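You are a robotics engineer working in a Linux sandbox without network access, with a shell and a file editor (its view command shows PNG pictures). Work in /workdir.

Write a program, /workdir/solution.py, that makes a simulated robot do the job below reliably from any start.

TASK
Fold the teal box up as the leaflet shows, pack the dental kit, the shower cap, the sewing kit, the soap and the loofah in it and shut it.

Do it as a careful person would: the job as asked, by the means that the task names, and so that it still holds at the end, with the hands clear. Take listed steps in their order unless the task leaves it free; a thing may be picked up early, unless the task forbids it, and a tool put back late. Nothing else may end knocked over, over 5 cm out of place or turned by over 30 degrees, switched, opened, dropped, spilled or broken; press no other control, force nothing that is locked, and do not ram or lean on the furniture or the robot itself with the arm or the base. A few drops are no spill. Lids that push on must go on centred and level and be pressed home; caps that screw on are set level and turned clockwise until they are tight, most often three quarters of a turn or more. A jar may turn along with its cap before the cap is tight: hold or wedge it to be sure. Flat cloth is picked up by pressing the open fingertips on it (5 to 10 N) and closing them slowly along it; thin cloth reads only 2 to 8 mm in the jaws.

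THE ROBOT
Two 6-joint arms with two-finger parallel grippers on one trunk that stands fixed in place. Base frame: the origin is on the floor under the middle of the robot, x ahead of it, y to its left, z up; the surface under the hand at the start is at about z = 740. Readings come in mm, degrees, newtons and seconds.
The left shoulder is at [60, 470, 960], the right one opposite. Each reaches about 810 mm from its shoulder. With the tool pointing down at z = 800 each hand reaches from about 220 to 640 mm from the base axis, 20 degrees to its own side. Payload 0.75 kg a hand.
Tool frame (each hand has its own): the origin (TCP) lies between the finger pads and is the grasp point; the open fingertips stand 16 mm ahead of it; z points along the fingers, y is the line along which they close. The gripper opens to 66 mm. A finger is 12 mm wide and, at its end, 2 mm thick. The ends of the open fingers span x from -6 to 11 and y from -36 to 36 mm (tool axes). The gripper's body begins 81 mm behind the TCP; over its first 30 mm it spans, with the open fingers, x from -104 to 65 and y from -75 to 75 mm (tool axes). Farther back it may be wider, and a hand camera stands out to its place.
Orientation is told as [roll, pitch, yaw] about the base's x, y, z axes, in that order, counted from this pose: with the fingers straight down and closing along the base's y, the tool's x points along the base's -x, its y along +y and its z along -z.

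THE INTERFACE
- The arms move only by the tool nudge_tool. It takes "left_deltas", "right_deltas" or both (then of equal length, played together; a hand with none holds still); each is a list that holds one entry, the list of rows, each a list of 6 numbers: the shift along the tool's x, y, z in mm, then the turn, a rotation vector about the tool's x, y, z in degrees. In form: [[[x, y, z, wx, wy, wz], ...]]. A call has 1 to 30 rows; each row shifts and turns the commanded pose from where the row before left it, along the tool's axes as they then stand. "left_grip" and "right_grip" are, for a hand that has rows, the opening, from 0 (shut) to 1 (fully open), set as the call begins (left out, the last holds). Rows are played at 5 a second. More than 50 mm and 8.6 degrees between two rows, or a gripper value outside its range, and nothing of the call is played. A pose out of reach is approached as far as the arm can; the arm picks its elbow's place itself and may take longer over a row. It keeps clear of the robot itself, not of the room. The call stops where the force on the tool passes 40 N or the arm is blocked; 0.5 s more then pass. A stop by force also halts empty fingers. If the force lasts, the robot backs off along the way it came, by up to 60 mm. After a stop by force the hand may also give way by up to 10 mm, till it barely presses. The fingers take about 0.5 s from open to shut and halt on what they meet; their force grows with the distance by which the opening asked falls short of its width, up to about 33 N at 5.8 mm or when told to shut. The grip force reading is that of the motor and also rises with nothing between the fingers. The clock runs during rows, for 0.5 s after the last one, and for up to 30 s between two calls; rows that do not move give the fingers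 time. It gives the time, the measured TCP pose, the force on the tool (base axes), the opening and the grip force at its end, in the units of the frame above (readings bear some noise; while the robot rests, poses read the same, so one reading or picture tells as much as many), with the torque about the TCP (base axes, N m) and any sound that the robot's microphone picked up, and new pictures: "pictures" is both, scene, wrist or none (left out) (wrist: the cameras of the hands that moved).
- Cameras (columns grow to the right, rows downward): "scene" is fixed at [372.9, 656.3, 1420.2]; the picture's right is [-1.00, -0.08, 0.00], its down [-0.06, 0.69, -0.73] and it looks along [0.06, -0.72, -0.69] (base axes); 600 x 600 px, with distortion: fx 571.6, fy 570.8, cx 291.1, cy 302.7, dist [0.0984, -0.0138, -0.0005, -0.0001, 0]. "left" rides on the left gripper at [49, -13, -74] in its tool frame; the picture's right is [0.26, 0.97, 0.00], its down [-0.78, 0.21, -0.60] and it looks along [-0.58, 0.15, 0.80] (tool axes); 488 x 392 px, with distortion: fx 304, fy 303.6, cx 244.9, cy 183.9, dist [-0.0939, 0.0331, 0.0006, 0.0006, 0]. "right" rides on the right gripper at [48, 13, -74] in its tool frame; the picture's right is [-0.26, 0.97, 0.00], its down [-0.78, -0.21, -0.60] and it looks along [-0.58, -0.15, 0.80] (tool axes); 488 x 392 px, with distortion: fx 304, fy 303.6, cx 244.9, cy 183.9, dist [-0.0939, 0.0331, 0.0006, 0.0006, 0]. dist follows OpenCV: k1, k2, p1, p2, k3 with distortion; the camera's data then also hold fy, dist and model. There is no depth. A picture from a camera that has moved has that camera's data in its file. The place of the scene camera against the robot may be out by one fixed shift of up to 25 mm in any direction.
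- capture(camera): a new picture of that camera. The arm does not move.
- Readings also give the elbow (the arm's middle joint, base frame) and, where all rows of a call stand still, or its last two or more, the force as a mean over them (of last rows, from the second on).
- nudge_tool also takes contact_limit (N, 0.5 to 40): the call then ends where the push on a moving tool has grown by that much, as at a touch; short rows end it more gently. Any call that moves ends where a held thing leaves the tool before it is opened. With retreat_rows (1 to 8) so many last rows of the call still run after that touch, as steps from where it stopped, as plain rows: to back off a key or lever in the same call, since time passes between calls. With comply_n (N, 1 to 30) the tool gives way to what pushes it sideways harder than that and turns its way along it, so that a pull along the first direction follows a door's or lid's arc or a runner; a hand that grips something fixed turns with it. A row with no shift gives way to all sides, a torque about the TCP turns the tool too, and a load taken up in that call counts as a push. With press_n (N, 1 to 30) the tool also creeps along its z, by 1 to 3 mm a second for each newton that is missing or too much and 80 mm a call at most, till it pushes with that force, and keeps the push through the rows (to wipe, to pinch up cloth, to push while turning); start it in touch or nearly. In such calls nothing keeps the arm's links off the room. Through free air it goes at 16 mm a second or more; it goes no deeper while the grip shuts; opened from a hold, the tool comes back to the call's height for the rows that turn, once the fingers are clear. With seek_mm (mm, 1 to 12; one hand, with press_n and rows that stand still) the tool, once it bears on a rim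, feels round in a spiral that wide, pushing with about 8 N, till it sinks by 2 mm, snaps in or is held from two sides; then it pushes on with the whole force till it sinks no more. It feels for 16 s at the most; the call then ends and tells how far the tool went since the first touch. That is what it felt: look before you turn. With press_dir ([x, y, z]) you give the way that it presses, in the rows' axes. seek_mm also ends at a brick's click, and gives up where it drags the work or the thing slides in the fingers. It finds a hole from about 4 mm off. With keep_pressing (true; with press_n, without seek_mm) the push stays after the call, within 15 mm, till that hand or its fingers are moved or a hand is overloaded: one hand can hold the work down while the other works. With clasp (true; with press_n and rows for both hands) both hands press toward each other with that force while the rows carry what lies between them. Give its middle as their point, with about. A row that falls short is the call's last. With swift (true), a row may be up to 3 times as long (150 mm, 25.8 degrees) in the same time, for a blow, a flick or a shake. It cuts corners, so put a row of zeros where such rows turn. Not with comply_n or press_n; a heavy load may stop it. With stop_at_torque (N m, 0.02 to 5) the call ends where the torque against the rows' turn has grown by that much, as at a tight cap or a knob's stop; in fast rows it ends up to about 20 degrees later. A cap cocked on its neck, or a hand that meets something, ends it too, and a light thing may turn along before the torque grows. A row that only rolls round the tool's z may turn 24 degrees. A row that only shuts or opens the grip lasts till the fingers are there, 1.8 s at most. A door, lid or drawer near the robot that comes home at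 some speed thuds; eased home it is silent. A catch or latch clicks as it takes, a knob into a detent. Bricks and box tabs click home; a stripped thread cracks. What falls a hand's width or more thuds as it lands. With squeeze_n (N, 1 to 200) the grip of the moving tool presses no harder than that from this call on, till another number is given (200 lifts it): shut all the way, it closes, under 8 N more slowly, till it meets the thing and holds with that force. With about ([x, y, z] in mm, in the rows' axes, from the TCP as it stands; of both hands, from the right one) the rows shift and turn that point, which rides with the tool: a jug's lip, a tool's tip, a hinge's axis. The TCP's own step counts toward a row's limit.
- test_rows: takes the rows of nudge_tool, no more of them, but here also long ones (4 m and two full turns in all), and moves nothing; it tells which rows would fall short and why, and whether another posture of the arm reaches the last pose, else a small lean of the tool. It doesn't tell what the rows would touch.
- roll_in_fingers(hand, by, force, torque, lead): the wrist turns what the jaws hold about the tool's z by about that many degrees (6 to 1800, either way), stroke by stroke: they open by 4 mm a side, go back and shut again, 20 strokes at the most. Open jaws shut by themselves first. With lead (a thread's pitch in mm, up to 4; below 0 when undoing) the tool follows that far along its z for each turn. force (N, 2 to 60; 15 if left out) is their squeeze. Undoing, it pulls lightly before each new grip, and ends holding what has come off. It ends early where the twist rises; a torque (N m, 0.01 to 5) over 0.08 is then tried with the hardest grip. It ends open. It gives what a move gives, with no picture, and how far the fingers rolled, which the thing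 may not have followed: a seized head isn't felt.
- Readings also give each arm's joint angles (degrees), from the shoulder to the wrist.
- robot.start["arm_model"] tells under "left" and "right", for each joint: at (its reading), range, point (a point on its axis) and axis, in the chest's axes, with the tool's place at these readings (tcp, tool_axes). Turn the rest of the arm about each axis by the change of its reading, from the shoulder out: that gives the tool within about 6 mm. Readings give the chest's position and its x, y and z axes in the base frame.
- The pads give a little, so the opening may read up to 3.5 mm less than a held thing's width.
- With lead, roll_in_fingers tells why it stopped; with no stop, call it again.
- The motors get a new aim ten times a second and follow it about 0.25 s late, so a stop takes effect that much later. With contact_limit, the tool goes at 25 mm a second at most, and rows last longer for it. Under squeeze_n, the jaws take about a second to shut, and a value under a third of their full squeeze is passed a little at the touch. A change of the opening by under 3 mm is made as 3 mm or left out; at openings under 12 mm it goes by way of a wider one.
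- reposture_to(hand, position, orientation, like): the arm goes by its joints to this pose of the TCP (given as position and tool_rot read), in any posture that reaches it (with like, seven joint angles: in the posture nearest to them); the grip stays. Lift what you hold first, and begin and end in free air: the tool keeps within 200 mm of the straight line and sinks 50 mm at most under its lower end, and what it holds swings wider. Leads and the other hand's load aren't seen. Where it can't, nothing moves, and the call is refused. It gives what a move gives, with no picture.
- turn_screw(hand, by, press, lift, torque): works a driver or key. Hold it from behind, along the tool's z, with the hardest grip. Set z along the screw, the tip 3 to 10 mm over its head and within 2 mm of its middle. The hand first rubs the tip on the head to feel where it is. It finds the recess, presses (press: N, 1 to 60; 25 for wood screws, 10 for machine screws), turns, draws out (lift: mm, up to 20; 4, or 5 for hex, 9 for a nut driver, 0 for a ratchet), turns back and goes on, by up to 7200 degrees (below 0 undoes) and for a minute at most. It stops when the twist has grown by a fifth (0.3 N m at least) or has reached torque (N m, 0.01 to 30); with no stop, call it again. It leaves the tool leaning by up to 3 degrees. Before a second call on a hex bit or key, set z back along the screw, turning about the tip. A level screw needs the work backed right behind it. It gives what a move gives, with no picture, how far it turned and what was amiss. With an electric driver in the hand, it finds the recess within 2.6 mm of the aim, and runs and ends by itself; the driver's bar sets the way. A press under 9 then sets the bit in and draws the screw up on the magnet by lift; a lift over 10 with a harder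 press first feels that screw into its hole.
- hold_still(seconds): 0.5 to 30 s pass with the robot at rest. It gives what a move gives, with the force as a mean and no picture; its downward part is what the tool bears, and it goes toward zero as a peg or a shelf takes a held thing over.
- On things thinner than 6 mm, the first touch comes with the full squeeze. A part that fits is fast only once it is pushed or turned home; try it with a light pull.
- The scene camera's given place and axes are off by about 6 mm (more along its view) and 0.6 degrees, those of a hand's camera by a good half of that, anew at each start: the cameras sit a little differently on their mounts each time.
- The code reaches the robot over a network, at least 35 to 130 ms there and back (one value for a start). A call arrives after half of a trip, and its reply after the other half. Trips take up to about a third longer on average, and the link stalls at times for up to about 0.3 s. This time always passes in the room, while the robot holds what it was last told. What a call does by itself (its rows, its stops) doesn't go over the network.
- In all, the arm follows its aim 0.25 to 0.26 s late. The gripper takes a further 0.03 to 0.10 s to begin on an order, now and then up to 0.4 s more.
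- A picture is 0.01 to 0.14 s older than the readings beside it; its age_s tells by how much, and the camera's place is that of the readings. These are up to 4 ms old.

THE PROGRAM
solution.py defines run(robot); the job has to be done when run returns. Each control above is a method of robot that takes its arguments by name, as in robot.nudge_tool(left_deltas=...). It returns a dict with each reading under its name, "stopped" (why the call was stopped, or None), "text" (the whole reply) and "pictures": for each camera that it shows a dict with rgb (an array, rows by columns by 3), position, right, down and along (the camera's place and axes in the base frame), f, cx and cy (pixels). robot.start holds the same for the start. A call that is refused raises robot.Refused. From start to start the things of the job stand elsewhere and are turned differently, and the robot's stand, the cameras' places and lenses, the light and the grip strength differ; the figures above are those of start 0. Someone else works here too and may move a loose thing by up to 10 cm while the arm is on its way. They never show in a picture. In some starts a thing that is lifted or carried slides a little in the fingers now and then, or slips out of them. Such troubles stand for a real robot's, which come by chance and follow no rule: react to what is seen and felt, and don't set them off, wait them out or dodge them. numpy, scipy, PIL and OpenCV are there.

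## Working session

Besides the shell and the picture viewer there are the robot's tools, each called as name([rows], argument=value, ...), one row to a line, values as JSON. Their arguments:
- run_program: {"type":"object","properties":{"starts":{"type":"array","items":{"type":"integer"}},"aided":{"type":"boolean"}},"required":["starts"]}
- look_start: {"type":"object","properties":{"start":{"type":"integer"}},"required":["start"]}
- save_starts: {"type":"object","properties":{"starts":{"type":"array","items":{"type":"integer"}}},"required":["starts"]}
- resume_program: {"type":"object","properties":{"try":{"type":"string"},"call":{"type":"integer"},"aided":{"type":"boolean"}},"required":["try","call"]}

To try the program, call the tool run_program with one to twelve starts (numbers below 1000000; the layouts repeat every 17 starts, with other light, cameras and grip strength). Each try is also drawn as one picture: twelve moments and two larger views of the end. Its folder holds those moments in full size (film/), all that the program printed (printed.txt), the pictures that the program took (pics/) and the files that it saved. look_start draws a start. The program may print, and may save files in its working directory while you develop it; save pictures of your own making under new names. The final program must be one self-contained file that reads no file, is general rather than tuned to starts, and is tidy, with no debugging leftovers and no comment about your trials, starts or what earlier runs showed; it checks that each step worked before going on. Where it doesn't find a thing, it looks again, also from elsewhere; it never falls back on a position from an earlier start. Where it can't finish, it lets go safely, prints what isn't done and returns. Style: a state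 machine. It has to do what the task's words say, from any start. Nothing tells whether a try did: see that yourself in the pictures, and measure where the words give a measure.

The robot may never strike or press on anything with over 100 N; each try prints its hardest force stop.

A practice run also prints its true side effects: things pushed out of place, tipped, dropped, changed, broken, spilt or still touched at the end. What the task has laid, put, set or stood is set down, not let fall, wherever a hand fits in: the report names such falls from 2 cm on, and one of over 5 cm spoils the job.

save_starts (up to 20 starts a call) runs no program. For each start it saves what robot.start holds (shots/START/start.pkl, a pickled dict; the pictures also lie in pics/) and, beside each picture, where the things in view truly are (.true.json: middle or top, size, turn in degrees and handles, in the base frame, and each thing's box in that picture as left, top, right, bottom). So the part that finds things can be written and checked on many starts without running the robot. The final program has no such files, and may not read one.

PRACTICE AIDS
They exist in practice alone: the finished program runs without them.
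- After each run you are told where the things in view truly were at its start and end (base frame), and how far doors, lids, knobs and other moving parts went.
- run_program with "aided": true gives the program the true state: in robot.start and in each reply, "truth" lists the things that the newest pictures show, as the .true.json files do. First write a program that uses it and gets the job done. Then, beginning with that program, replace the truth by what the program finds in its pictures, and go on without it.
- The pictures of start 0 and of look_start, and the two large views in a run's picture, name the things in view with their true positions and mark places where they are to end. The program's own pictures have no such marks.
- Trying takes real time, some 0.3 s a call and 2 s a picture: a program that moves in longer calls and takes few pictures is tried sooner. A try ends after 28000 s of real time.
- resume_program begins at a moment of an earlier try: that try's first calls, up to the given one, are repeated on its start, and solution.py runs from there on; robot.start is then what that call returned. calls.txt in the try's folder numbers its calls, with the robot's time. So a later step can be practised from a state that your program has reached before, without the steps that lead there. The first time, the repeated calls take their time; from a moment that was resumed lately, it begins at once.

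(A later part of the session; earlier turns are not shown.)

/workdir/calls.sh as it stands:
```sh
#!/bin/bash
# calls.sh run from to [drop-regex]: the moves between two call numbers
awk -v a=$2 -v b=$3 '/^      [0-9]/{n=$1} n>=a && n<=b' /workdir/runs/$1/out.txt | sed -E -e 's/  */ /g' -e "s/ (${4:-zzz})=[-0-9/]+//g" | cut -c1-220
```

```bash
cd /workdir && f() { ./calls.sh $1 $2 $3 | sed -E 's/ (fr|to|in|R|L|rfe|rbe|lfe|lbe)=[0-9/]+//g' | cut -c1-170; }; f 083_start44 731 745; f 083_start40 675 688; f 083_start50 646 659;  f 083_start37 674 687; f 083_start17 585 598
```

```text
 731 L[-129 -1 68] e[1 0 1] F[-1 7 3] g50 R[-165 -59 57] e[0 1 -2] F[2 1 21] g1 355,152,741/-47/0 li=82 fl=109 rw=96 lw=97
 732 L[-143 -1 68] e[-3 0 1] F[-2 -6 -2] g66 R[-165 -58 57] e[0 2 -2] F[-1 -1 23] g0 355,152,741/-47/0 li=84 fl=93 rw=96 lw=97
 733 L[-146 0 71] e[-4 0 1] F[-1 -7 -2] g66 R[-165 -58 57] e[0 2 -2] F[-1 -1 23] g0 355,152,741/-47/0 li=86 fl=91 rw=96 lw=97
 734 R[-166 -56 58] e[-1 4 0] F[-5 -1 3] g1 356,152,741/-47/0 li=86 fl=91 rw=96 lw=97
 735 R[-195 -87 142] e[-2 1 -3] F[0 0 -4] g1 356,152,741/-47/0 li=86 fl=91 rw=96 lw=97
 736 L[-146 1 69] e[-5 0 3] F[-1 -1 4] g66 356,152,741/-47/0 li=88 fl=91 rw=96 lw=97
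 737 L[-146 -3 68] e[-5 -4 9] F[0 6 23] g66 358,148,741/-48/0 li=88 fl=90 rw=96 lw=97
 738 L[-146 -3 68] e[-5 -4 9] F[0 6 22] g66 358,148,741/-48/0 li=88 fl=90 rw=96 lw=97
 739 L[-145 -1 69] e[-4 -2 3] F[-1 1 -5] g66 358,148,741/-48/0 li=88 fl=90 rw=96 lw=97
 740 L[-144 0 150] e[-4 -1 2] F[0 -1 -4] g66 358,148,741/-48/0 li=88 fl=90 rw=96 lw=97
 741 L[-158 18 168] e[-3 -2 1] F[5 0 -2] g66 R[121 -106 219] e[0 -2 1] F[-1 -13 -2] g66 358,148,741/-48/0 li=88 fl=90 rw=96 lw=97
 see 744 box [369.6 154.8 312.1 0. ] err [11.6 6.8] 0.1 tilt 0 moved 13 ba=96/87 li=79/88 fl=84/90 rw=94/96 lw=94/97
== 744 t1255 real1942 finish
 745 L[-237 253 171] e[-2 -1 -3] F[-4 -5 -1] g66 R[459 -469 244] e[0 0 0] F[5 4 2] g66 358,148,741/-48/0 ba=87 li=88 fl=90 rw=96 lw=97
The box is folded, packed and shut.
== end 745 t1262 real1946 ['back', 'dental kit', 'flap', 'front', 'inner', 'inspection', 'left', 'left_back_ear', 'left_front_ear', 'left_wing', 'loofah', 'right', 'right
 675 L[-145 -5 73] e[-3 -5 3] F[-5 -6 -2] g66 R[-163 -63 61] e[2 -3 3] F[3 0 25] g0 330,121,741/-26/0 ba=87 li=86 fl=92 rw=97 lw=97
 676 R[-164 -64 62] e[1 -4 3] F[-4 2 4] g0 330,121,742/-26/0 ba=87 li=86 fl=91 rw=97 lw=97
 677 R[-197 -89 142] e[-4 -1 -2] F[1 0 -5] g0 330,121,742/-26/0 ba=87 li=86 fl=91 rw=97 lw=97
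 678 L[-146 -3 71] e[-5 -4 4] F[-6 -7 -2] g66 330,121,742/-26/0 ba=87 li=88 fl=90 rw=97 lw=97
 679 L[-146 -2 58] e[-5 -4 -1] F[-2 0 3] g66 330,121,742/-26/0 ba=88 li=94 fl=85 rw=97 lw=97
 680 L[-146 -2 58] e[-5 -4 -1] F[-1 -1 4] g66 330,121,742/-26/0 ba=88 li=95 fl=85 rw=97 lw=97
 681 L[-145 -3 67] e[-4 -4 2] F[0 0 -5] g66 330,121,742/-26/0 ba=88 li=95 fl=85 rw=97 lw=97
 682 L[-146 -3 146] e[-5 -5 -1] F[0 0 -6] g66 330,121,742/-26/0 ba=88 li=95 fl=85 rw=97 lw=97
 683 L[-158 0 155] e[-4 -1 -3] F[1 -1 4] g66 R[118 -122 200] e[-2 -2 -3] F[0 2 -4] g66 330,121,742/-26/0 li=95 fl=85 rw=97 lw=97
 see 687 box [334.1 129.9 334. 0. ] err [4.1 8.9] 0.0 tilt 0 moved 12 ba=99/88 li=82/95 fl=89/85 rw=92/97 lw=92/97
== 687 t1098 real1725 finish
 688 L[-104 360 171] e[-2 -1 -3] F[-6 -3 -2] g66 R[183 -526 174] e[0 -3 0] F[3 4 0] g66 None ba=88 li=95 rw=97 lw=97
The box is folded, packed and shut.
== end 688 t1104 real1729 ['back', 'dental kit', 'flap', 'front', 'inner', 'inspection', 'left', 'left_back_ear', 'left_front_ear', 'left_wing', 'loofah', 'right', 'right
 646 L[-141 -4 69] e[-1 -3 2] F[-5 -7 -2] g66 R[-164 -63 58] e[1 -3 -1] F[-2 1 23] g0 341,126,741/-34/0 li=83 fl=93 rw=97 lw=97
 647 L[-143 -1 72] e[-2 -2 3] F[-3 -7 -2] g66 R[-164 -63 58] e[1 -3 -1] F[-2 1 23] g0 341,126,741/-34/0 li=85 fl=92 rw=97 lw=97
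 648 R[-163 -63 58] e[2 -3 0] F[0 -1 2] g0 341,127,742/-34/0 li=85 fl=92 rw=97 lw=97
 649 R[-193 -89 143] e[0 -1 -2] F[0 1 -4] g0 341,127,742/-34/0 li=85 fl=92 rw=97 lw=97
 650 L[-144 -1 70] e[-3 -2 3] F[-3 -7 -2] g66 341,127,742/-34/0 li=87 fl=91 rw=97 lw=97
 651 L[-145 0 59] e[-4 -1 0] F[-1 -2 5] g66 341,127,742/-34/0 li=93 fl=87 rw=97 lw=97
 652 L[-145 0 58] e[-5 -1 -1] F[0 -2 4] g66 341,127,742/-34/0 li=93 fl=86 rw=97 lw=97
 653 L[-145 -1 66] e[-4 -3 0] F[-2 0 -6] g66 341,127,742/-34/0 li=93 fl=86 rw=97 lw=97
 654 L[-144 -1 149] e[-4 -2 1] F[-2 0 -4] g66 341,127,742/-34/0 li=93 fl=86 rw=97 lw=97
 655 L[-166 55 169] e[0 0 1] F[5 -2 0] g66 R[-110 -128 216] e[-2 -1 -2] F[-1 4 -4] g66 341,127,742/-34/0 ba=88 li=93 fl=86 lw=97
 see 658 box [356.1 129.8 -33.1 0. ] err [15.1 2.8] 0.9 tilt 0 moved 14 ba=96/88 li=96/93 fl=90/86 rw=92/97 lw=88/97
== 658 t1118 real1647 finish
 659 L[-226 295 242] e[-1 -1 -2] F[1 0 -5] g66 R[269 -577 174] e[-2 -2 0] F[5 3 -1] g66 341,127,742/-34/0 ba=88 li=93 lw=97
The box is folded, packed and shut.
== end 659 t1124 real1651 ['back', 'dental kit', 'flap', 'front', 'inner', 'inspection', 'left', 'left_back_ear', 'left_front_ear', 'left_wing', 'loofah', 'right', 'right
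 674 L[-146 -7 70] e[-1 -6 3] F[-13 -2 2] g66 R[-164 -60 61] e[1 0 2] F[-1 -1 21] g0 313,23,741/5/0 li=85 fl=105 rw=94 lw=97
 675 L[-148 -5 75] e[-2 -7 6] F[-7 1 4] g66 R[-164 -60 61] e[1 0 2] F[-2 -2 22] g0 313,23,741/5/0 li=85 fl=105 rw=94 lw=97
 676 R[-165 -61 61] e[0 -1 3] F[-1 -1 3] g0 314,23,741/5/0 li=85 fl=104 rw=94 lw=97
 677 R[-196 -87 140] e[-3 1 -4] F[1 0 -5] g0 314,24,741/6/0 li=86 fl=91 rw=94 lw=97
 678 L[-148 -5 68] e[-2 -8 2] F[-12 -2 -1] g66 314,24,741/6/0 ba=87 li=90 fl=89 lw=97
 679 L[-147 -5 59] e[-2 -8 0] F[-12 -2 -2] g66 314,24,741/6/0 ba=88 li=95 fl=85 lw=97
 680 L[-147 -5 59] e[-2 -8 0] F[-12 -1 -2] g66 314,24,741/6/0 ba=88 li=95 fl=85 lw=97
 681 L[-147 -5 66] e[-3 -9 0] F[-1 1 -5] g66 314,24,741/6/0 ba=88 li=95 fl=85 lw=97
 682 L[-148 -8 147] e[-3 -12 -1] F[1 0 -4] g66 314,24,741/6/0 li=95 fl=85 rw=94 lw=97
 683 L[-190 10 153] e[4 1 0] F[1 -10 -1] g66 R[138 -78 203] e[0 1 0] F[-10 -7 -1] g66 314,24,741/6/0 li=95 rw=94 lw=97
 see 686 box [313.9 21.3 4.8 0. ] err [-0.1 -2.7] -1.2 tilt 0 moved 4 ba=86/88 li=94/95 fl=90/85 rw=95/94 lw=92/97
== 686 t1110 real1764 finish
 687 L[128 473 242] e[1 3 -2] F[-6 0 -2] g66 R[41 -528 175] e[-1 -1 1] F[7 -1 0] g66 None 
The box is folded, packed and shut.
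== end 687 t1116 real1768 ['back', 'dental kit', 'flap', 'front', 'inner', 'inspection', 'left', 'left_back_ear', 'left_front_ear', 'left_wing', 'loofah', 'right', 'right
 585 R[-138 11 71] e[3 9 4] F[-9 9 1] g66 L[-164 61 54] e[2 1 -4] F[-3 0 27] g0 320,-15,741/-161/0 li=83 fl=100 rw=97 lw=98
 586 R[-140 10 74] e[3 10 5] F[-5 5 3] g66 L[-164 61 54] e[2 1 -4] F[-4 0 25] g0 320,-15,741/-162/0 li=84 fl=100 rw=97 lw=98
 587 L[-164 61 54] e[2 1 -4] F[-4 0 2] g0 320,-15,742/-162/0 li=85 fl=100 rw=97 lw=98
 588 L[-193 89 142] e[0 1 -3] F[1 -1 -5] g0 320,-15,742/-162/0 li=85 fl=91 rw=96 lw=98
 589 R[-144 4 68] e[-2 5 2] F[-9 7 -2] g66 319,-15,742/-162/0 li=89 fl=90 rw=96 lw=98
 590 R[-144 3 58] e[-2 4 -1] F[-9 7 -2] g66 319,-15,742/-162/0 li=94 fl=85 rw=96 lw=98
 591 R[-144 3 58] e[-2 4 -1] F[-9 7 -2] g66 319,-15,742/-162/0 li=94 fl=85 rw=96 lw=98
 592 R[-144 4 66] e[-2 5 0] F[-1 0 -5] g66 319,-15,742/-162/0 li=94 fl=85 rw=96 lw=98
 593 R[-143 4 146] e[-1 4 -2] F[0 0 -4] g66 319,-15,742/-162/0 li=94 fl=85 rw=96 lw=98
 594 L[24 -68 278] e[-1 -1 0] F[0 1 -4] g66 R[148 -10 272] e[-2 0 -1] F[-6 -7 1] g66 319,-15,742/-162/0 li=94 fl=85 rw=96 lw=98
 see 597 box [315.7 -14.8 197.7 0. ] err [-3.3 0.2] -0.3 tilt 0 moved 3 ba=84/88 li=95/94 fl=90/85 rw=92/96 lw=92/98
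== 597 t1000 real1586 finish
 598 L[-236 -467 172] e[1 -2 -2] F[5 -1 0] g66 R[70 489 173] e[3 1 -1] F[-1 0 4] g66 319,-15,742/-162/0 ba=88
The box is folded, packed and shut.
== end 598 t1006 real1590 ['back', 'dental kit', 'flap', 'front', 'inner', 'inspection', 'left', 'left_back_ear', 'left_front_ear', 'left_wing', 'loofah', 'right', 'right
```

```bash
cd /workdir && ls && wc -l src/* && cat build.sh && cat src/p1_geometry.py src/p2_shapes.py
```

```text
__pycache__
an1.py
an10.py
an11.py
an2.py
an3.py
an4.py
an5.py
an6.py
an7.py
an8.py
an9.py
bg.sh
brief.sh
build.sh
calls.sh
cfg.json
core.py
d1.txt
d2.txt
dev.py
dev_solution.py
devjob.py
dream.py
dream.txt
dreams
drift.py
drift2.py
dv.py
e1.py
e2.py
e3.py
e4.py
e5.py
e6.py
e7.py
ed.py
exp1.py
f1.py
f2.py
f3.py
fake.py
fing.py
flow.sh
good077.py
good080.py
hold.py
jl.py
l2.sh
last.sh
lay.py
layouts.pkl
leaflets.pkl
lib.py
mont.py
moves.py
o1
o2
odd.py
ov.py
patch1.py
ph.py
pics
plan.pkl
prog.py
pur.py
pushes.pkl
pushes.py
rec.py
runs
sh.py
shots
shuts.py
sk.py
sk2.py
sk3.py
solution.py
src
src_077b
src_079
src_082
src_083
st.sh
start0
stats.py
stops.py
t1.py
t10.py
t10.txt
t11.py
t2.py
t3.py
t4.py
t5.py
t6.py
t7.py
t8.py
t9.py
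top.py
tv.py
v
vb.py
vd.py
vi.py
world.py
   218 src/p1_geometry.py
   190 src/p2_shapes.py
   226 src/p3_vision.py
   238 src/p4_motion.py
   212 src/p5_strokes.py
   376 src/p6_plan.py
   138 src/p7_pack.py
   699 src/p8_job.py
  2297 total
#!/bin/bash
cd /workdir; python3 - <<'PY'
import glob
open('prog.py','w').write('\n\n'.join(open(f).read() for f in sorted(glob.glob('src/p*.py'))))
PY
python3 -c "import prog"
"""Folds the teal mailer box, packs the five sundries into it and shuts it.

Lengths are in mm, angles in degrees, forces in N. Poses are 4x4 matrices.
"""
import contextlib
import copy
import itertools
from collections import Counter, namedtuple

import cv2
import numpy as np
from scipy.ndimage import map_coordinates
from scipy.sparse import csgraph, csr_matrix
from scipy.spatial import cKDTree
from scipy.spatial.transform import Rotation

TABLE = 740.0
HANDS = ('left', 'right')
OTHER = {'left': 'right', 'right': 'left'}


class Failed(Exception):
    """A step did not work out."""


class Hopeless(Failed):
    """Trying again would not help."""


class Blocked(Failed):
    """A move was stopped or fell short."""


# ------------------------------------------------------------------ geometry

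inv = np.linalg.inv


def sind(a):
    return np.sin(np.radians(a))


def cosd(a):
    return np.cos(np.radians(a))


def atand(y, x):
    return np.degrees(np.arctan2(y, x))


def wrap(a):
    return (a + 180) % 360 - 180


def norm(v):
    return np.sqrt(np.einsum('...i,...i', v, v))


def grid(*axes):
    return np.stack(np.meshgrid(*axes, indexing='ij'), -1).reshape(-1, len(axes)).astype(float)


def rot(axis, deg):
    """A turn, or an array of them, about 'x', 'y' or 'z'."""
    i, j = {'x': (1, 2), 'y': (2, 0), 'z': (0, 1)}[axis]
    M = np.zeros(np.shape(deg) + (4, 4)) + np.eye(4)
    M[..., i, i] = M[..., j, j] = cosd(deg)
    M[..., j, i] = sind(deg)
    M[..., i, j] = -M[..., j, i]
    return M


def shift(x=0., y=0., z=0.):
    """A shift, or an array of them."""
    M = np.zeros(np.broadcast(x, y, z).shape + (4, 4)) + np.eye(4)
    M[..., 0, 3], M[..., 1, 3], M[..., 2, 3] = x, y, z
    return M


def rigid(position, axes):
    M = shift(*position)
    M[:3, :3] = axes
    return M


def twist(v):
    """The pose made of a shift and a rotation vector."""
    return rigid(v[:3], Rotation.from_rotvec(v[3:6], degrees=True).as_matrix())


def untwist(M):
    return np.r_[M[:3, 3], Rotation.from_matrix(M[:3, :3]).as_rotvec(degrees=True)]


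def apply(M, points):
    """Points taken through a pose, or through each of an array of poses."""
    return np.asarray(points, float) @ np.swapaxes(M[..., :3, :3], -1, -2) + (M[..., None, :3, 3] if M.ndim > 2 else M[:3, 3])


def line(A, B, mm=25., deg=6., least=1):
    """Poses from A (left out) to B in equal steps."""
    d = untwist(inv(A) @ B)
    n = max(least, int(np.ceil(max(norm(d[:3]) / mm, norm(d[3:]) / deg) - 1e-9)))
    return [A @ twist(d * (i + 1) / n) for i in range(n)]


def gap(balls, blocks):
    """The least distance between balls (centres, radii) and blocks (pose, half sizes)."""
    centres, radii = balls
    least = np.full(centres.shape[:-2], 99.)
    for pose, half in blocks:
        d = abs((centres - pose[:3, 3]) @ pose[:3, :3]) - half
        deepest = np.maximum(np.maximum(d[..., 0], d[..., 1]), d[..., 2])
        least = np.minimum(least, (np.where(deepest < 0, deepest, norm(np.maximum(d, 0))) - radii).min(-1))
    return least


# ------------------------------------------------------------------ the arms

SHOULDER = {'left': np.array([60., 470, 960]), 'right': np.array([60., -470, 960])}
UPPER_ARM, FOREARM, HAND, ELBOW_SET = 305.9, 300.0, 199.7, 11.3
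TIP, OPEN = 16.0, 66.0
DOWN = np.diag([-1., 1., -1., 1.])
DECK = (shift(-328, 0, 336), np.array([500., 1000, 500]))
COLUMN = (shift(z=500), np.array([80., 80, 500]))
BODY = [DECK] + [(shift(*at[:2], 900), np.array([110., 110, 250])) for at in SHOULDER.values()]
TABLE_TOP = (shift(z=TABLE - 500), np.array([2000., 2000, 500]))


def mirrored(balls, middle):
    return np.r_[balls, np.multiply(balls, [1, -1, 1, 1]), middle].astype(float)


# Balls (x, y, z, radius in the tool frame) over the hull that the robot keeps clear of itself.
HULL = mirrored([[0, 35, 3, 11], [15, 55, -13, 0], [24, 56, -45, 5], [-25, 55, -39, 3], [27, 69, -77, 0], [-17, 69, -74, 5],
                 [-3, 73, -91, 8], [0, 28, -90, 8], [0, 42, -35, 12], [54, 21, -84, 6]],
                [[-96, 0, -115, 21], [-60, 0, -125, 14], [-25, 0, -141, 11], [0, 0, -125, 20], [2, 0, -166, 34], [1, 0, -206, 30]])


def hand_balls(opening):
    """Balls over the hand itself at this opening."""
    w = opening / 2
    return mirrored([[0, w + 2, 7, 7], [0, w + 4, -12, 11], [0, w + 8, -35, 17], [0, w + 12, -58, 23], [0, 60, -90, 17],
                     [0, 28, -92, 18], [46, 13, -88, 19]],
                    [[-86, 0, -120, 28], [-45, 0, -125, 22], [0, 0, -125, 38], [0, 0, -165, 36], [0, 0, -205, 42]])


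def placed(balls, M):
    return apply(M, balls[:, :3]), balls[:, 3]


def solve(hand, M):
    """Joint angles, elbow and wrist for tool poses."""
    wrist = M[..., :3, 3] - HAND * M[..., :3, 2]
    w = wrist - SHOULDER[hand]
    head = np.arctan2(w[..., 1], w[..., 0])
    bend = np.arccos(np.clip((norm(w) ** 2 - UPPER_ARM ** 2 - FOREARM ** 2) / (2 * UPPER_ARM * FOREARM), -1, 1))
    up = np.arctan2(norm(w[..., :2]), w[..., 2]) - np.arctan2(FOREARM * np.sin(bend), UPPER_ARM + FOREARM * np.cos(bend))
    c, s = np.cos(head)[..., None], np.sin(head)[..., None]
    elbow = SHOULDER[hand] + UPPER_ARM * np.concatenate([np.sin(up)[..., None] * c, np.sin(up)[..., None] * s, np.cos(up)[..., None]], -1)
    out, Y = c * M[..., 0, :3] + s * M[..., 1, :3], c * M[..., 1, :3] - s * M[..., 0, :3]
    c, s = np.cos(up + bend)[..., None], np.sin(up + bend)[..., None]
    X, Z = c * out - s * M[..., 2, :3], s * out + c * M[..., 2, :3]
    q = np.stack([head, up, bend, np.arctan2(Y[..., 2], X[..., 2]), np.arccos(np.clip(Z[..., 2], -1, 1)), np.arctan2(Z[..., 1], -Z[..., 0])], -1)
    return np.degrees(q) + [0, -ELBOW_SET, ELBOW_SET, 0, 0, 0], elbow, wrist


def ik(hand, M):
    return solve(hand, M)[0]


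def links(hand, q):
    """The frames of waist, elbow, forearm, wrist and tool at these joint angles."""
    q = np.moveaxis(np.asarray(q, float), -1, 0)
    waist = shift(*SHOULDER[hand]) @ rot('z', q[0])
    elbow = waist @ rot('y', q[1] + ELBOW_SET) @ shift(z=UPPER_ARM)
    fore = elbow @ rot('y', q[2] - ELBOW_SET) @ shift(z=FOREARM) @ rot('z', q[3])
    wrist = fore @ rot('y', q[4])
    return waist, elbow, fore, wrist, wrist @ rot('z', q[5]) @ shift(z=HAND)


def fk(hand, q):
    return links(hand, q)[-1]


def arm_balls(hand, M, balls=HULL):
    """Balls over hand, forearm and upper arm."""
    _, elbow, wrist = solve(hand, M)
    t = np.arange(1, 7)[:, None] / 6
    fore = wrist[..., None, :] + t * (elbow - wrist)[..., None, :]
    upper = elbow[..., None, :] + t[:4] * (SHOULDER[hand] - elbow)[..., None, :]
    return np.concatenate([apply(M, balls[:, :3]), fore, upper], -2), np.r_[balls[:, 3], [33] * 5, 48, [38] * 4]


def reach(hand, M, offsets, sunk=0):
    """The room (about mm) left to the ends of the joints and to the robot's body.

    The joints are off by the offsets, and the command of a hand that presses is sunk below its pose.
    """
    q, _, wrist = solve(hand, M)
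    q, span = q - offsets, norm(wrist - SHOULDER[hand])
    joints = np.minimum.reduce([596 - span, span - 170, 3 * (67.5 - q[..., 1]), 3 * (150 - abs(q[..., 3])),
                                3 * (121 - q[..., 4]), 3 * (q[..., 4] - 12), 3 * (167 - abs(q[..., 5]))])
    body = np.array(gap(placed(HULL, shift(z=-sunk) @ M), BODY) + 8)
    near = (joints > -10) & (body > 0) & (body < 60)
    body[near] = np.minimum(body[near], gap(placed(HULL, shift(z=-sunk) @ fk(hand, q[near])), BODY))
    return np.minimum(joints + 10, body)


def unbroken(hand, paths):
    """Whether the joints can follow these paths without a jump."""
    return (abs(np.diff(ik(hand, paths), axis=-2)) < 90).all((-1, -2))


def apart(first, second):
    """The room between two sets of balls, less what the robot keeps between its arms."""
    (A, a), (B, b) = first, second
    return (norm(A[..., :, None, :] - B[..., None, :, :]) - a[:, None] - b).min((-1, -2)) - 10
# ------------------------------------------------------------------ the things

class Shape:
    """Convex slabs on hinges. Each part: (parent, hinge point and heading, outline when all lie flat).

    A state holds x, y, z, yaw, the tilt about the first hinge, and one angle for each hinged part.
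    """

    def __init__(self, paint, thick, parts):
        self.paint, self.thick, self.names = paint, thick, list(parts)
        self.parents = [self.names.index(p) if p else None for p, _, _ in parts.values()]
        self.hinges = np.array([shift(x, y, thick / 2) @ rot('z', a) for _, (x, y, a), _ in parts.values()])
        self.unhinge = inv(self.hinges)
        self.outlines = [cv2.convexHull(np.float32(o))[:, 0].astype(float) for _, _, o in parts.values()]
        self.sides = np.zeros((len(parts), max(map(len, self.outlines)), 3))
        rim = []
        for k, outline in enumerate(self.outlines):
            for i, (a, b) in enumerate(zip(outline, np.roll(outline, -1, 0))):
                length = norm(b - a)
                out = np.array([b[1] - a[1], a[0] - b[0]]) / length
                self.sides[k, i] = *out, -out @ a
                n = int((length - 4) / min(8, np.ptp(outline, axis=0).max() / 12))
                rim += [[k, *(a + (b - a) * t), z, *out, 0] for t in (np.arange(n) + 1) / (n + 1) for z in (0, thick)]
        rim = np.array(rim)
        self.part, self.rim, self.outward = rim[:, 0].astype(int), rim[:, 1:4], rim[:, 4:]

    def index(self, name):
        """Where a state holds this value or the angle of this part."""
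        return (['x', 'y', 'z', 'yaw', 'tilt'] + self.names[1:]).index(name)

    def state(self, base=None, **values):
        s = np.r_[0, 0, TABLE, np.zeros(len(self.names) + 1)] if base is None else base.copy()
        for name, value in values.items():
            s[self.index(name)] = value
        return s

    def modes(self, **sigmas):
        """Ways in which a state may be off, each by its own amount."""
        return [self.state(0 * self.state(), **{name: sigma}) for name, sigma in sigmas.items()]

    def frames(self, state):
        """For each part, the pose that takes it from the flat pattern to its place."""
        F = self.hinges @ rot('y', -state[4:]) @ self.unhinge
        F[0] = stand(state) @ F[0]
        for k, parent in enumerate(self.parents[1:], 1):
            F[k] = F[parent] @ F[k]
        return F

    def crease(self, state, name):
        """The frame of a part's crease: on the parent's lower face, x across it and out, z up."""
        k = self.names.index(name)
        return self.frames(state)[self.parents[k]] @ self.hinges[k] @ shift(z=-self.thick / 2)

    def blocks(self, state, skip=()):
        return [(F @ shift(*(o.min(0) + o.max(0)) / 2, self.thick / 2), np.r_[np.ptp(o, axis=0), self.thick] / 2)
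                for F, o, name in zip(self.frames(state), self.outlines, self.names) if name not in skip]

    def bears(self, state, point):
        """Whether a point lies over the first part."""
        return (abs(apply(inv(stand(state)), point)[:2]) < self.outlines[0].max(0)).all()

    def rim_points(self, frames):
        return np.einsum('nij,nj->ni', frames[self.part, :3, :3], self.rim) + frames[self.part, :3, 3]

    def covers(self, frames, eye, rays, within=np.inf):
        """Which of the rays from the eye meet the shape, within so many of their lengths."""
        start = np.einsum('kji,kj->ki', frames[:, :3, :3], eye - frames[:, :3, 3])[:, None]
        way = rays @ frames[:, :3, :3]
        far = (self.thick / 2 - start[..., 2:]) / (way[..., 2:] + 1e-12)
        hit = start + far * way
        hit[..., 2] = 1
        return (((hit @ np.swapaxes(self.sides, 1, 2)).max(-1) <= 0) & (far[..., 0] > 0) & (far[..., 0] < within)).any(0)

    def silhouette(self, frames, eye):
        """The rim points at which the eye sees the paint end: their numbers, and the way out across the line of sight."""
        R, points = frames[self.part, :3, :3], self.rim_points(frames)
        side, face = np.einsum('nij,nj->ni', R, self.outward), R[..., 2] * np.sign(self.rim[:, 2:] - 1e-3)
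        sight = points - eye
        n = np.flatnonzero((sight * face).sum(1) <= 0)
        out = across(np.cross(side[n], face[n]), sight[n], side[n])
        free = ~self.covers(frames, eye, sight[n] + 4 * out)
        return n[free], out[free]


def across(edges, sight, sides):
    """Unit vectors square to edges and to the lines of sight, toward the given sides."""
    out = np.cross(edges, sight)
    return out * (np.sign((out * sides).sum(1)) / (norm(out) + 1e-9))[:, None]


def stand(state):
    """The frame of a thing's footprint."""
    return shift(*state[:3]) @ rot('z', state[3])


def carried(state, old, new):
    """A state that goes along with another thing's move on the table."""
    return np.r_[apply(stand(new) @ inv(stand(old)), state[:3])[:2], state[2], state[3] + new[3] - old[3], state[4:]]


def offset(first, second):
    """About how far (mm) two states of a thing lie from one another."""
    return norm((first - second)[[0, 1, 3]] * [1, 1, 2])


def unplaced(state):
    """A state in the frame of its own footprint."""
    return np.r_[np.zeros(4), state[4:]]


def span(x, y0, y1, x1=None):
    """An outline from y0 to y1 that reaches x to both sides (x1 at the far end)."""
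    return [(-x, y0), (x, y0), (x1 or x, y1), (-(x1 or x), y1)]


class Cuboid(Shape):
    def __init__(self, paint, length, width, height):
        super().__init__(paint, height, {'body': (None, (0, 0, 0), span(length / 2, -width / 2, width / 2))})
        self.size = np.array([length, width, height], float)

    def silhouette(self, frames, eye):
        """The foot of the sides that the eye sees and, since these may lie in shadow, the whole rim of the top."""
        sight, side = self.rim_points(frames) - eye, self.outward @ frames[0, :3, :3].T
        n = np.flatnonzero((self.rim[:, 2] > 0) | ((sight * side).sum(1) < 0))
        return n, across(np.cross(side[n], [0, 0, 1]), sight[n], side[n])


def blank():
    """The box's pattern: x to the right, y toward the lid, the origin under the middle of the base."""
    parts = {'base': (None, (0, 86.5, -90), span(101.5, -86.5, 86.5)),
             'front': ('base', (0, -86.5, -90), span(101.5, -86.5, -137.6)),
             'top': ('front', (0, -137.6, -90), span(98.5, -137.6, -144.4)),
             'inner': ('top', (0, -144.4, -90), span(98.5, -144.4, -194.3, 96.5)),
             'back': ('base', (0, 86.5, 90), span(101.5, 86.5, 137.6)),
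             'lid': ('back', (0, 137.6, 90), span(97.5, 137.6, 300.7)),
             'flap': ('lid', (0, 300.7, 90), span(92, 300.7, 344, 80))}
    for name, s in (('right', 1), ('left', -1)):
        parts[name] = ('base', (101.5 * s, 0, 90 - 90 * s), [(x * s, y) for x in (101.5, 153) for y in (-83, 83)])
        for end, e in (('front', -1), ('back', 1)):
            outline = ((104.5, 83), (151, 83), (151, 122), (141, 143), (104.5, 143))
            parts[f'{name}_{end}_ear'] = (name, (101.5 * s, 83 * e, 90 * e), [(x * s, y * e) for x, y in outline])
        outline = ((97, 143), (105, 144), (118, 156), (131, 173), (140.3, 190), (140.3, 277), (97, 294.5))
        parts[f'{name}_wing'] = ('lid', (97 * s, 233, 90 - 90 * s), [(x * s, y) for x, y in outline])
    return Shape(Paint(183, 22, .22, False), 3., parts)


def bends(state, locked):
    """The ways in which the creases of the box in this state may be off."""
    bent = {name: 8 for name in BOX.names[1:]
            if name not in locked and abs(state[BOX.index(name.split('_')[0] if 'ear' in name else name)]) > 5}
    linked = []
    if 20 < state[BOX.index('top')] + state[BOX.index('inner')] < 140:
        linked.append(BOX.modes(top=15, inner=-15))
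    if state[4]:
        linked.append(BOX.modes(tilt=bent.pop('back', 8), back=8))
    elif 'back' in bent:
        bent.setdefault('lid', 3)
    return BOX.modes(**bent) + list(map(sum, linked))


# A hue, how far it may be off, the least saturation, and whether it is a small glossy pack's.
Paint = namedtuple('Paint', 'hue slack saturation glossy', defaults=[True])

BOX = blank()
BOARD = Cuboid(None, 180, 240, 8)
ITEMS = {'dental kit': Cuboid(Paint(219, 16, .3), 150, 28, 20),
         'shower cap': Cuboid(Paint(346, 22, .2), 50, 46, 20),
         'sewing kit': Cuboid(Paint(270, 25, .2), 56, 40, 17),
         'soap': Cuboid(Paint(103, 30, .22), 54, 40, 19),
         'loofah': Cuboid(Paint(30, 14, .55), 56, 38, 22)}

# The leaflet's face, with points on it that lie in its teal drawings and between them.
LEAFLET_FACE = shift(y=-96.5) @ rot('x', 60)
LEAFLET_PAINT = Paint(165, 42, .1, False)
LEAFLET_INK = [(x + d, y) for x, y in ((-101, 48), (101, 30), (101, 62), (-152, 142), (-54, 130), (52, 126), (152, 143),
                                       (-152, 218), (-52, 227), (52, 226), (152, 228)) for d in (-14, 14)]
LEAFLET_PAPER = [(x, y) for x in (-180, -25, 40, 170) for y in (25, 70)] + [(x, y) for x in (-100, 0, 100) for y in (115, 190, 280)]


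DESK = np.array([415., 700.])


def walls(pose, distances):
    """Blocks for walls round a point, at a distance for each heading."""
    return [(pose @ rot('z', heading) @ shift(far + 500), np.array([500., 2000, 2000])) for heading, far in distances.items()]


def leaflet_blocks(pose, slack):
    return [(pose @ LEAFLET_FACE @ shift(y=150), np.array([210., 150, 0]) + slack),
            (pose @ shift(y=55, z=130), np.array([210., 42, 130]) + slack)]
```

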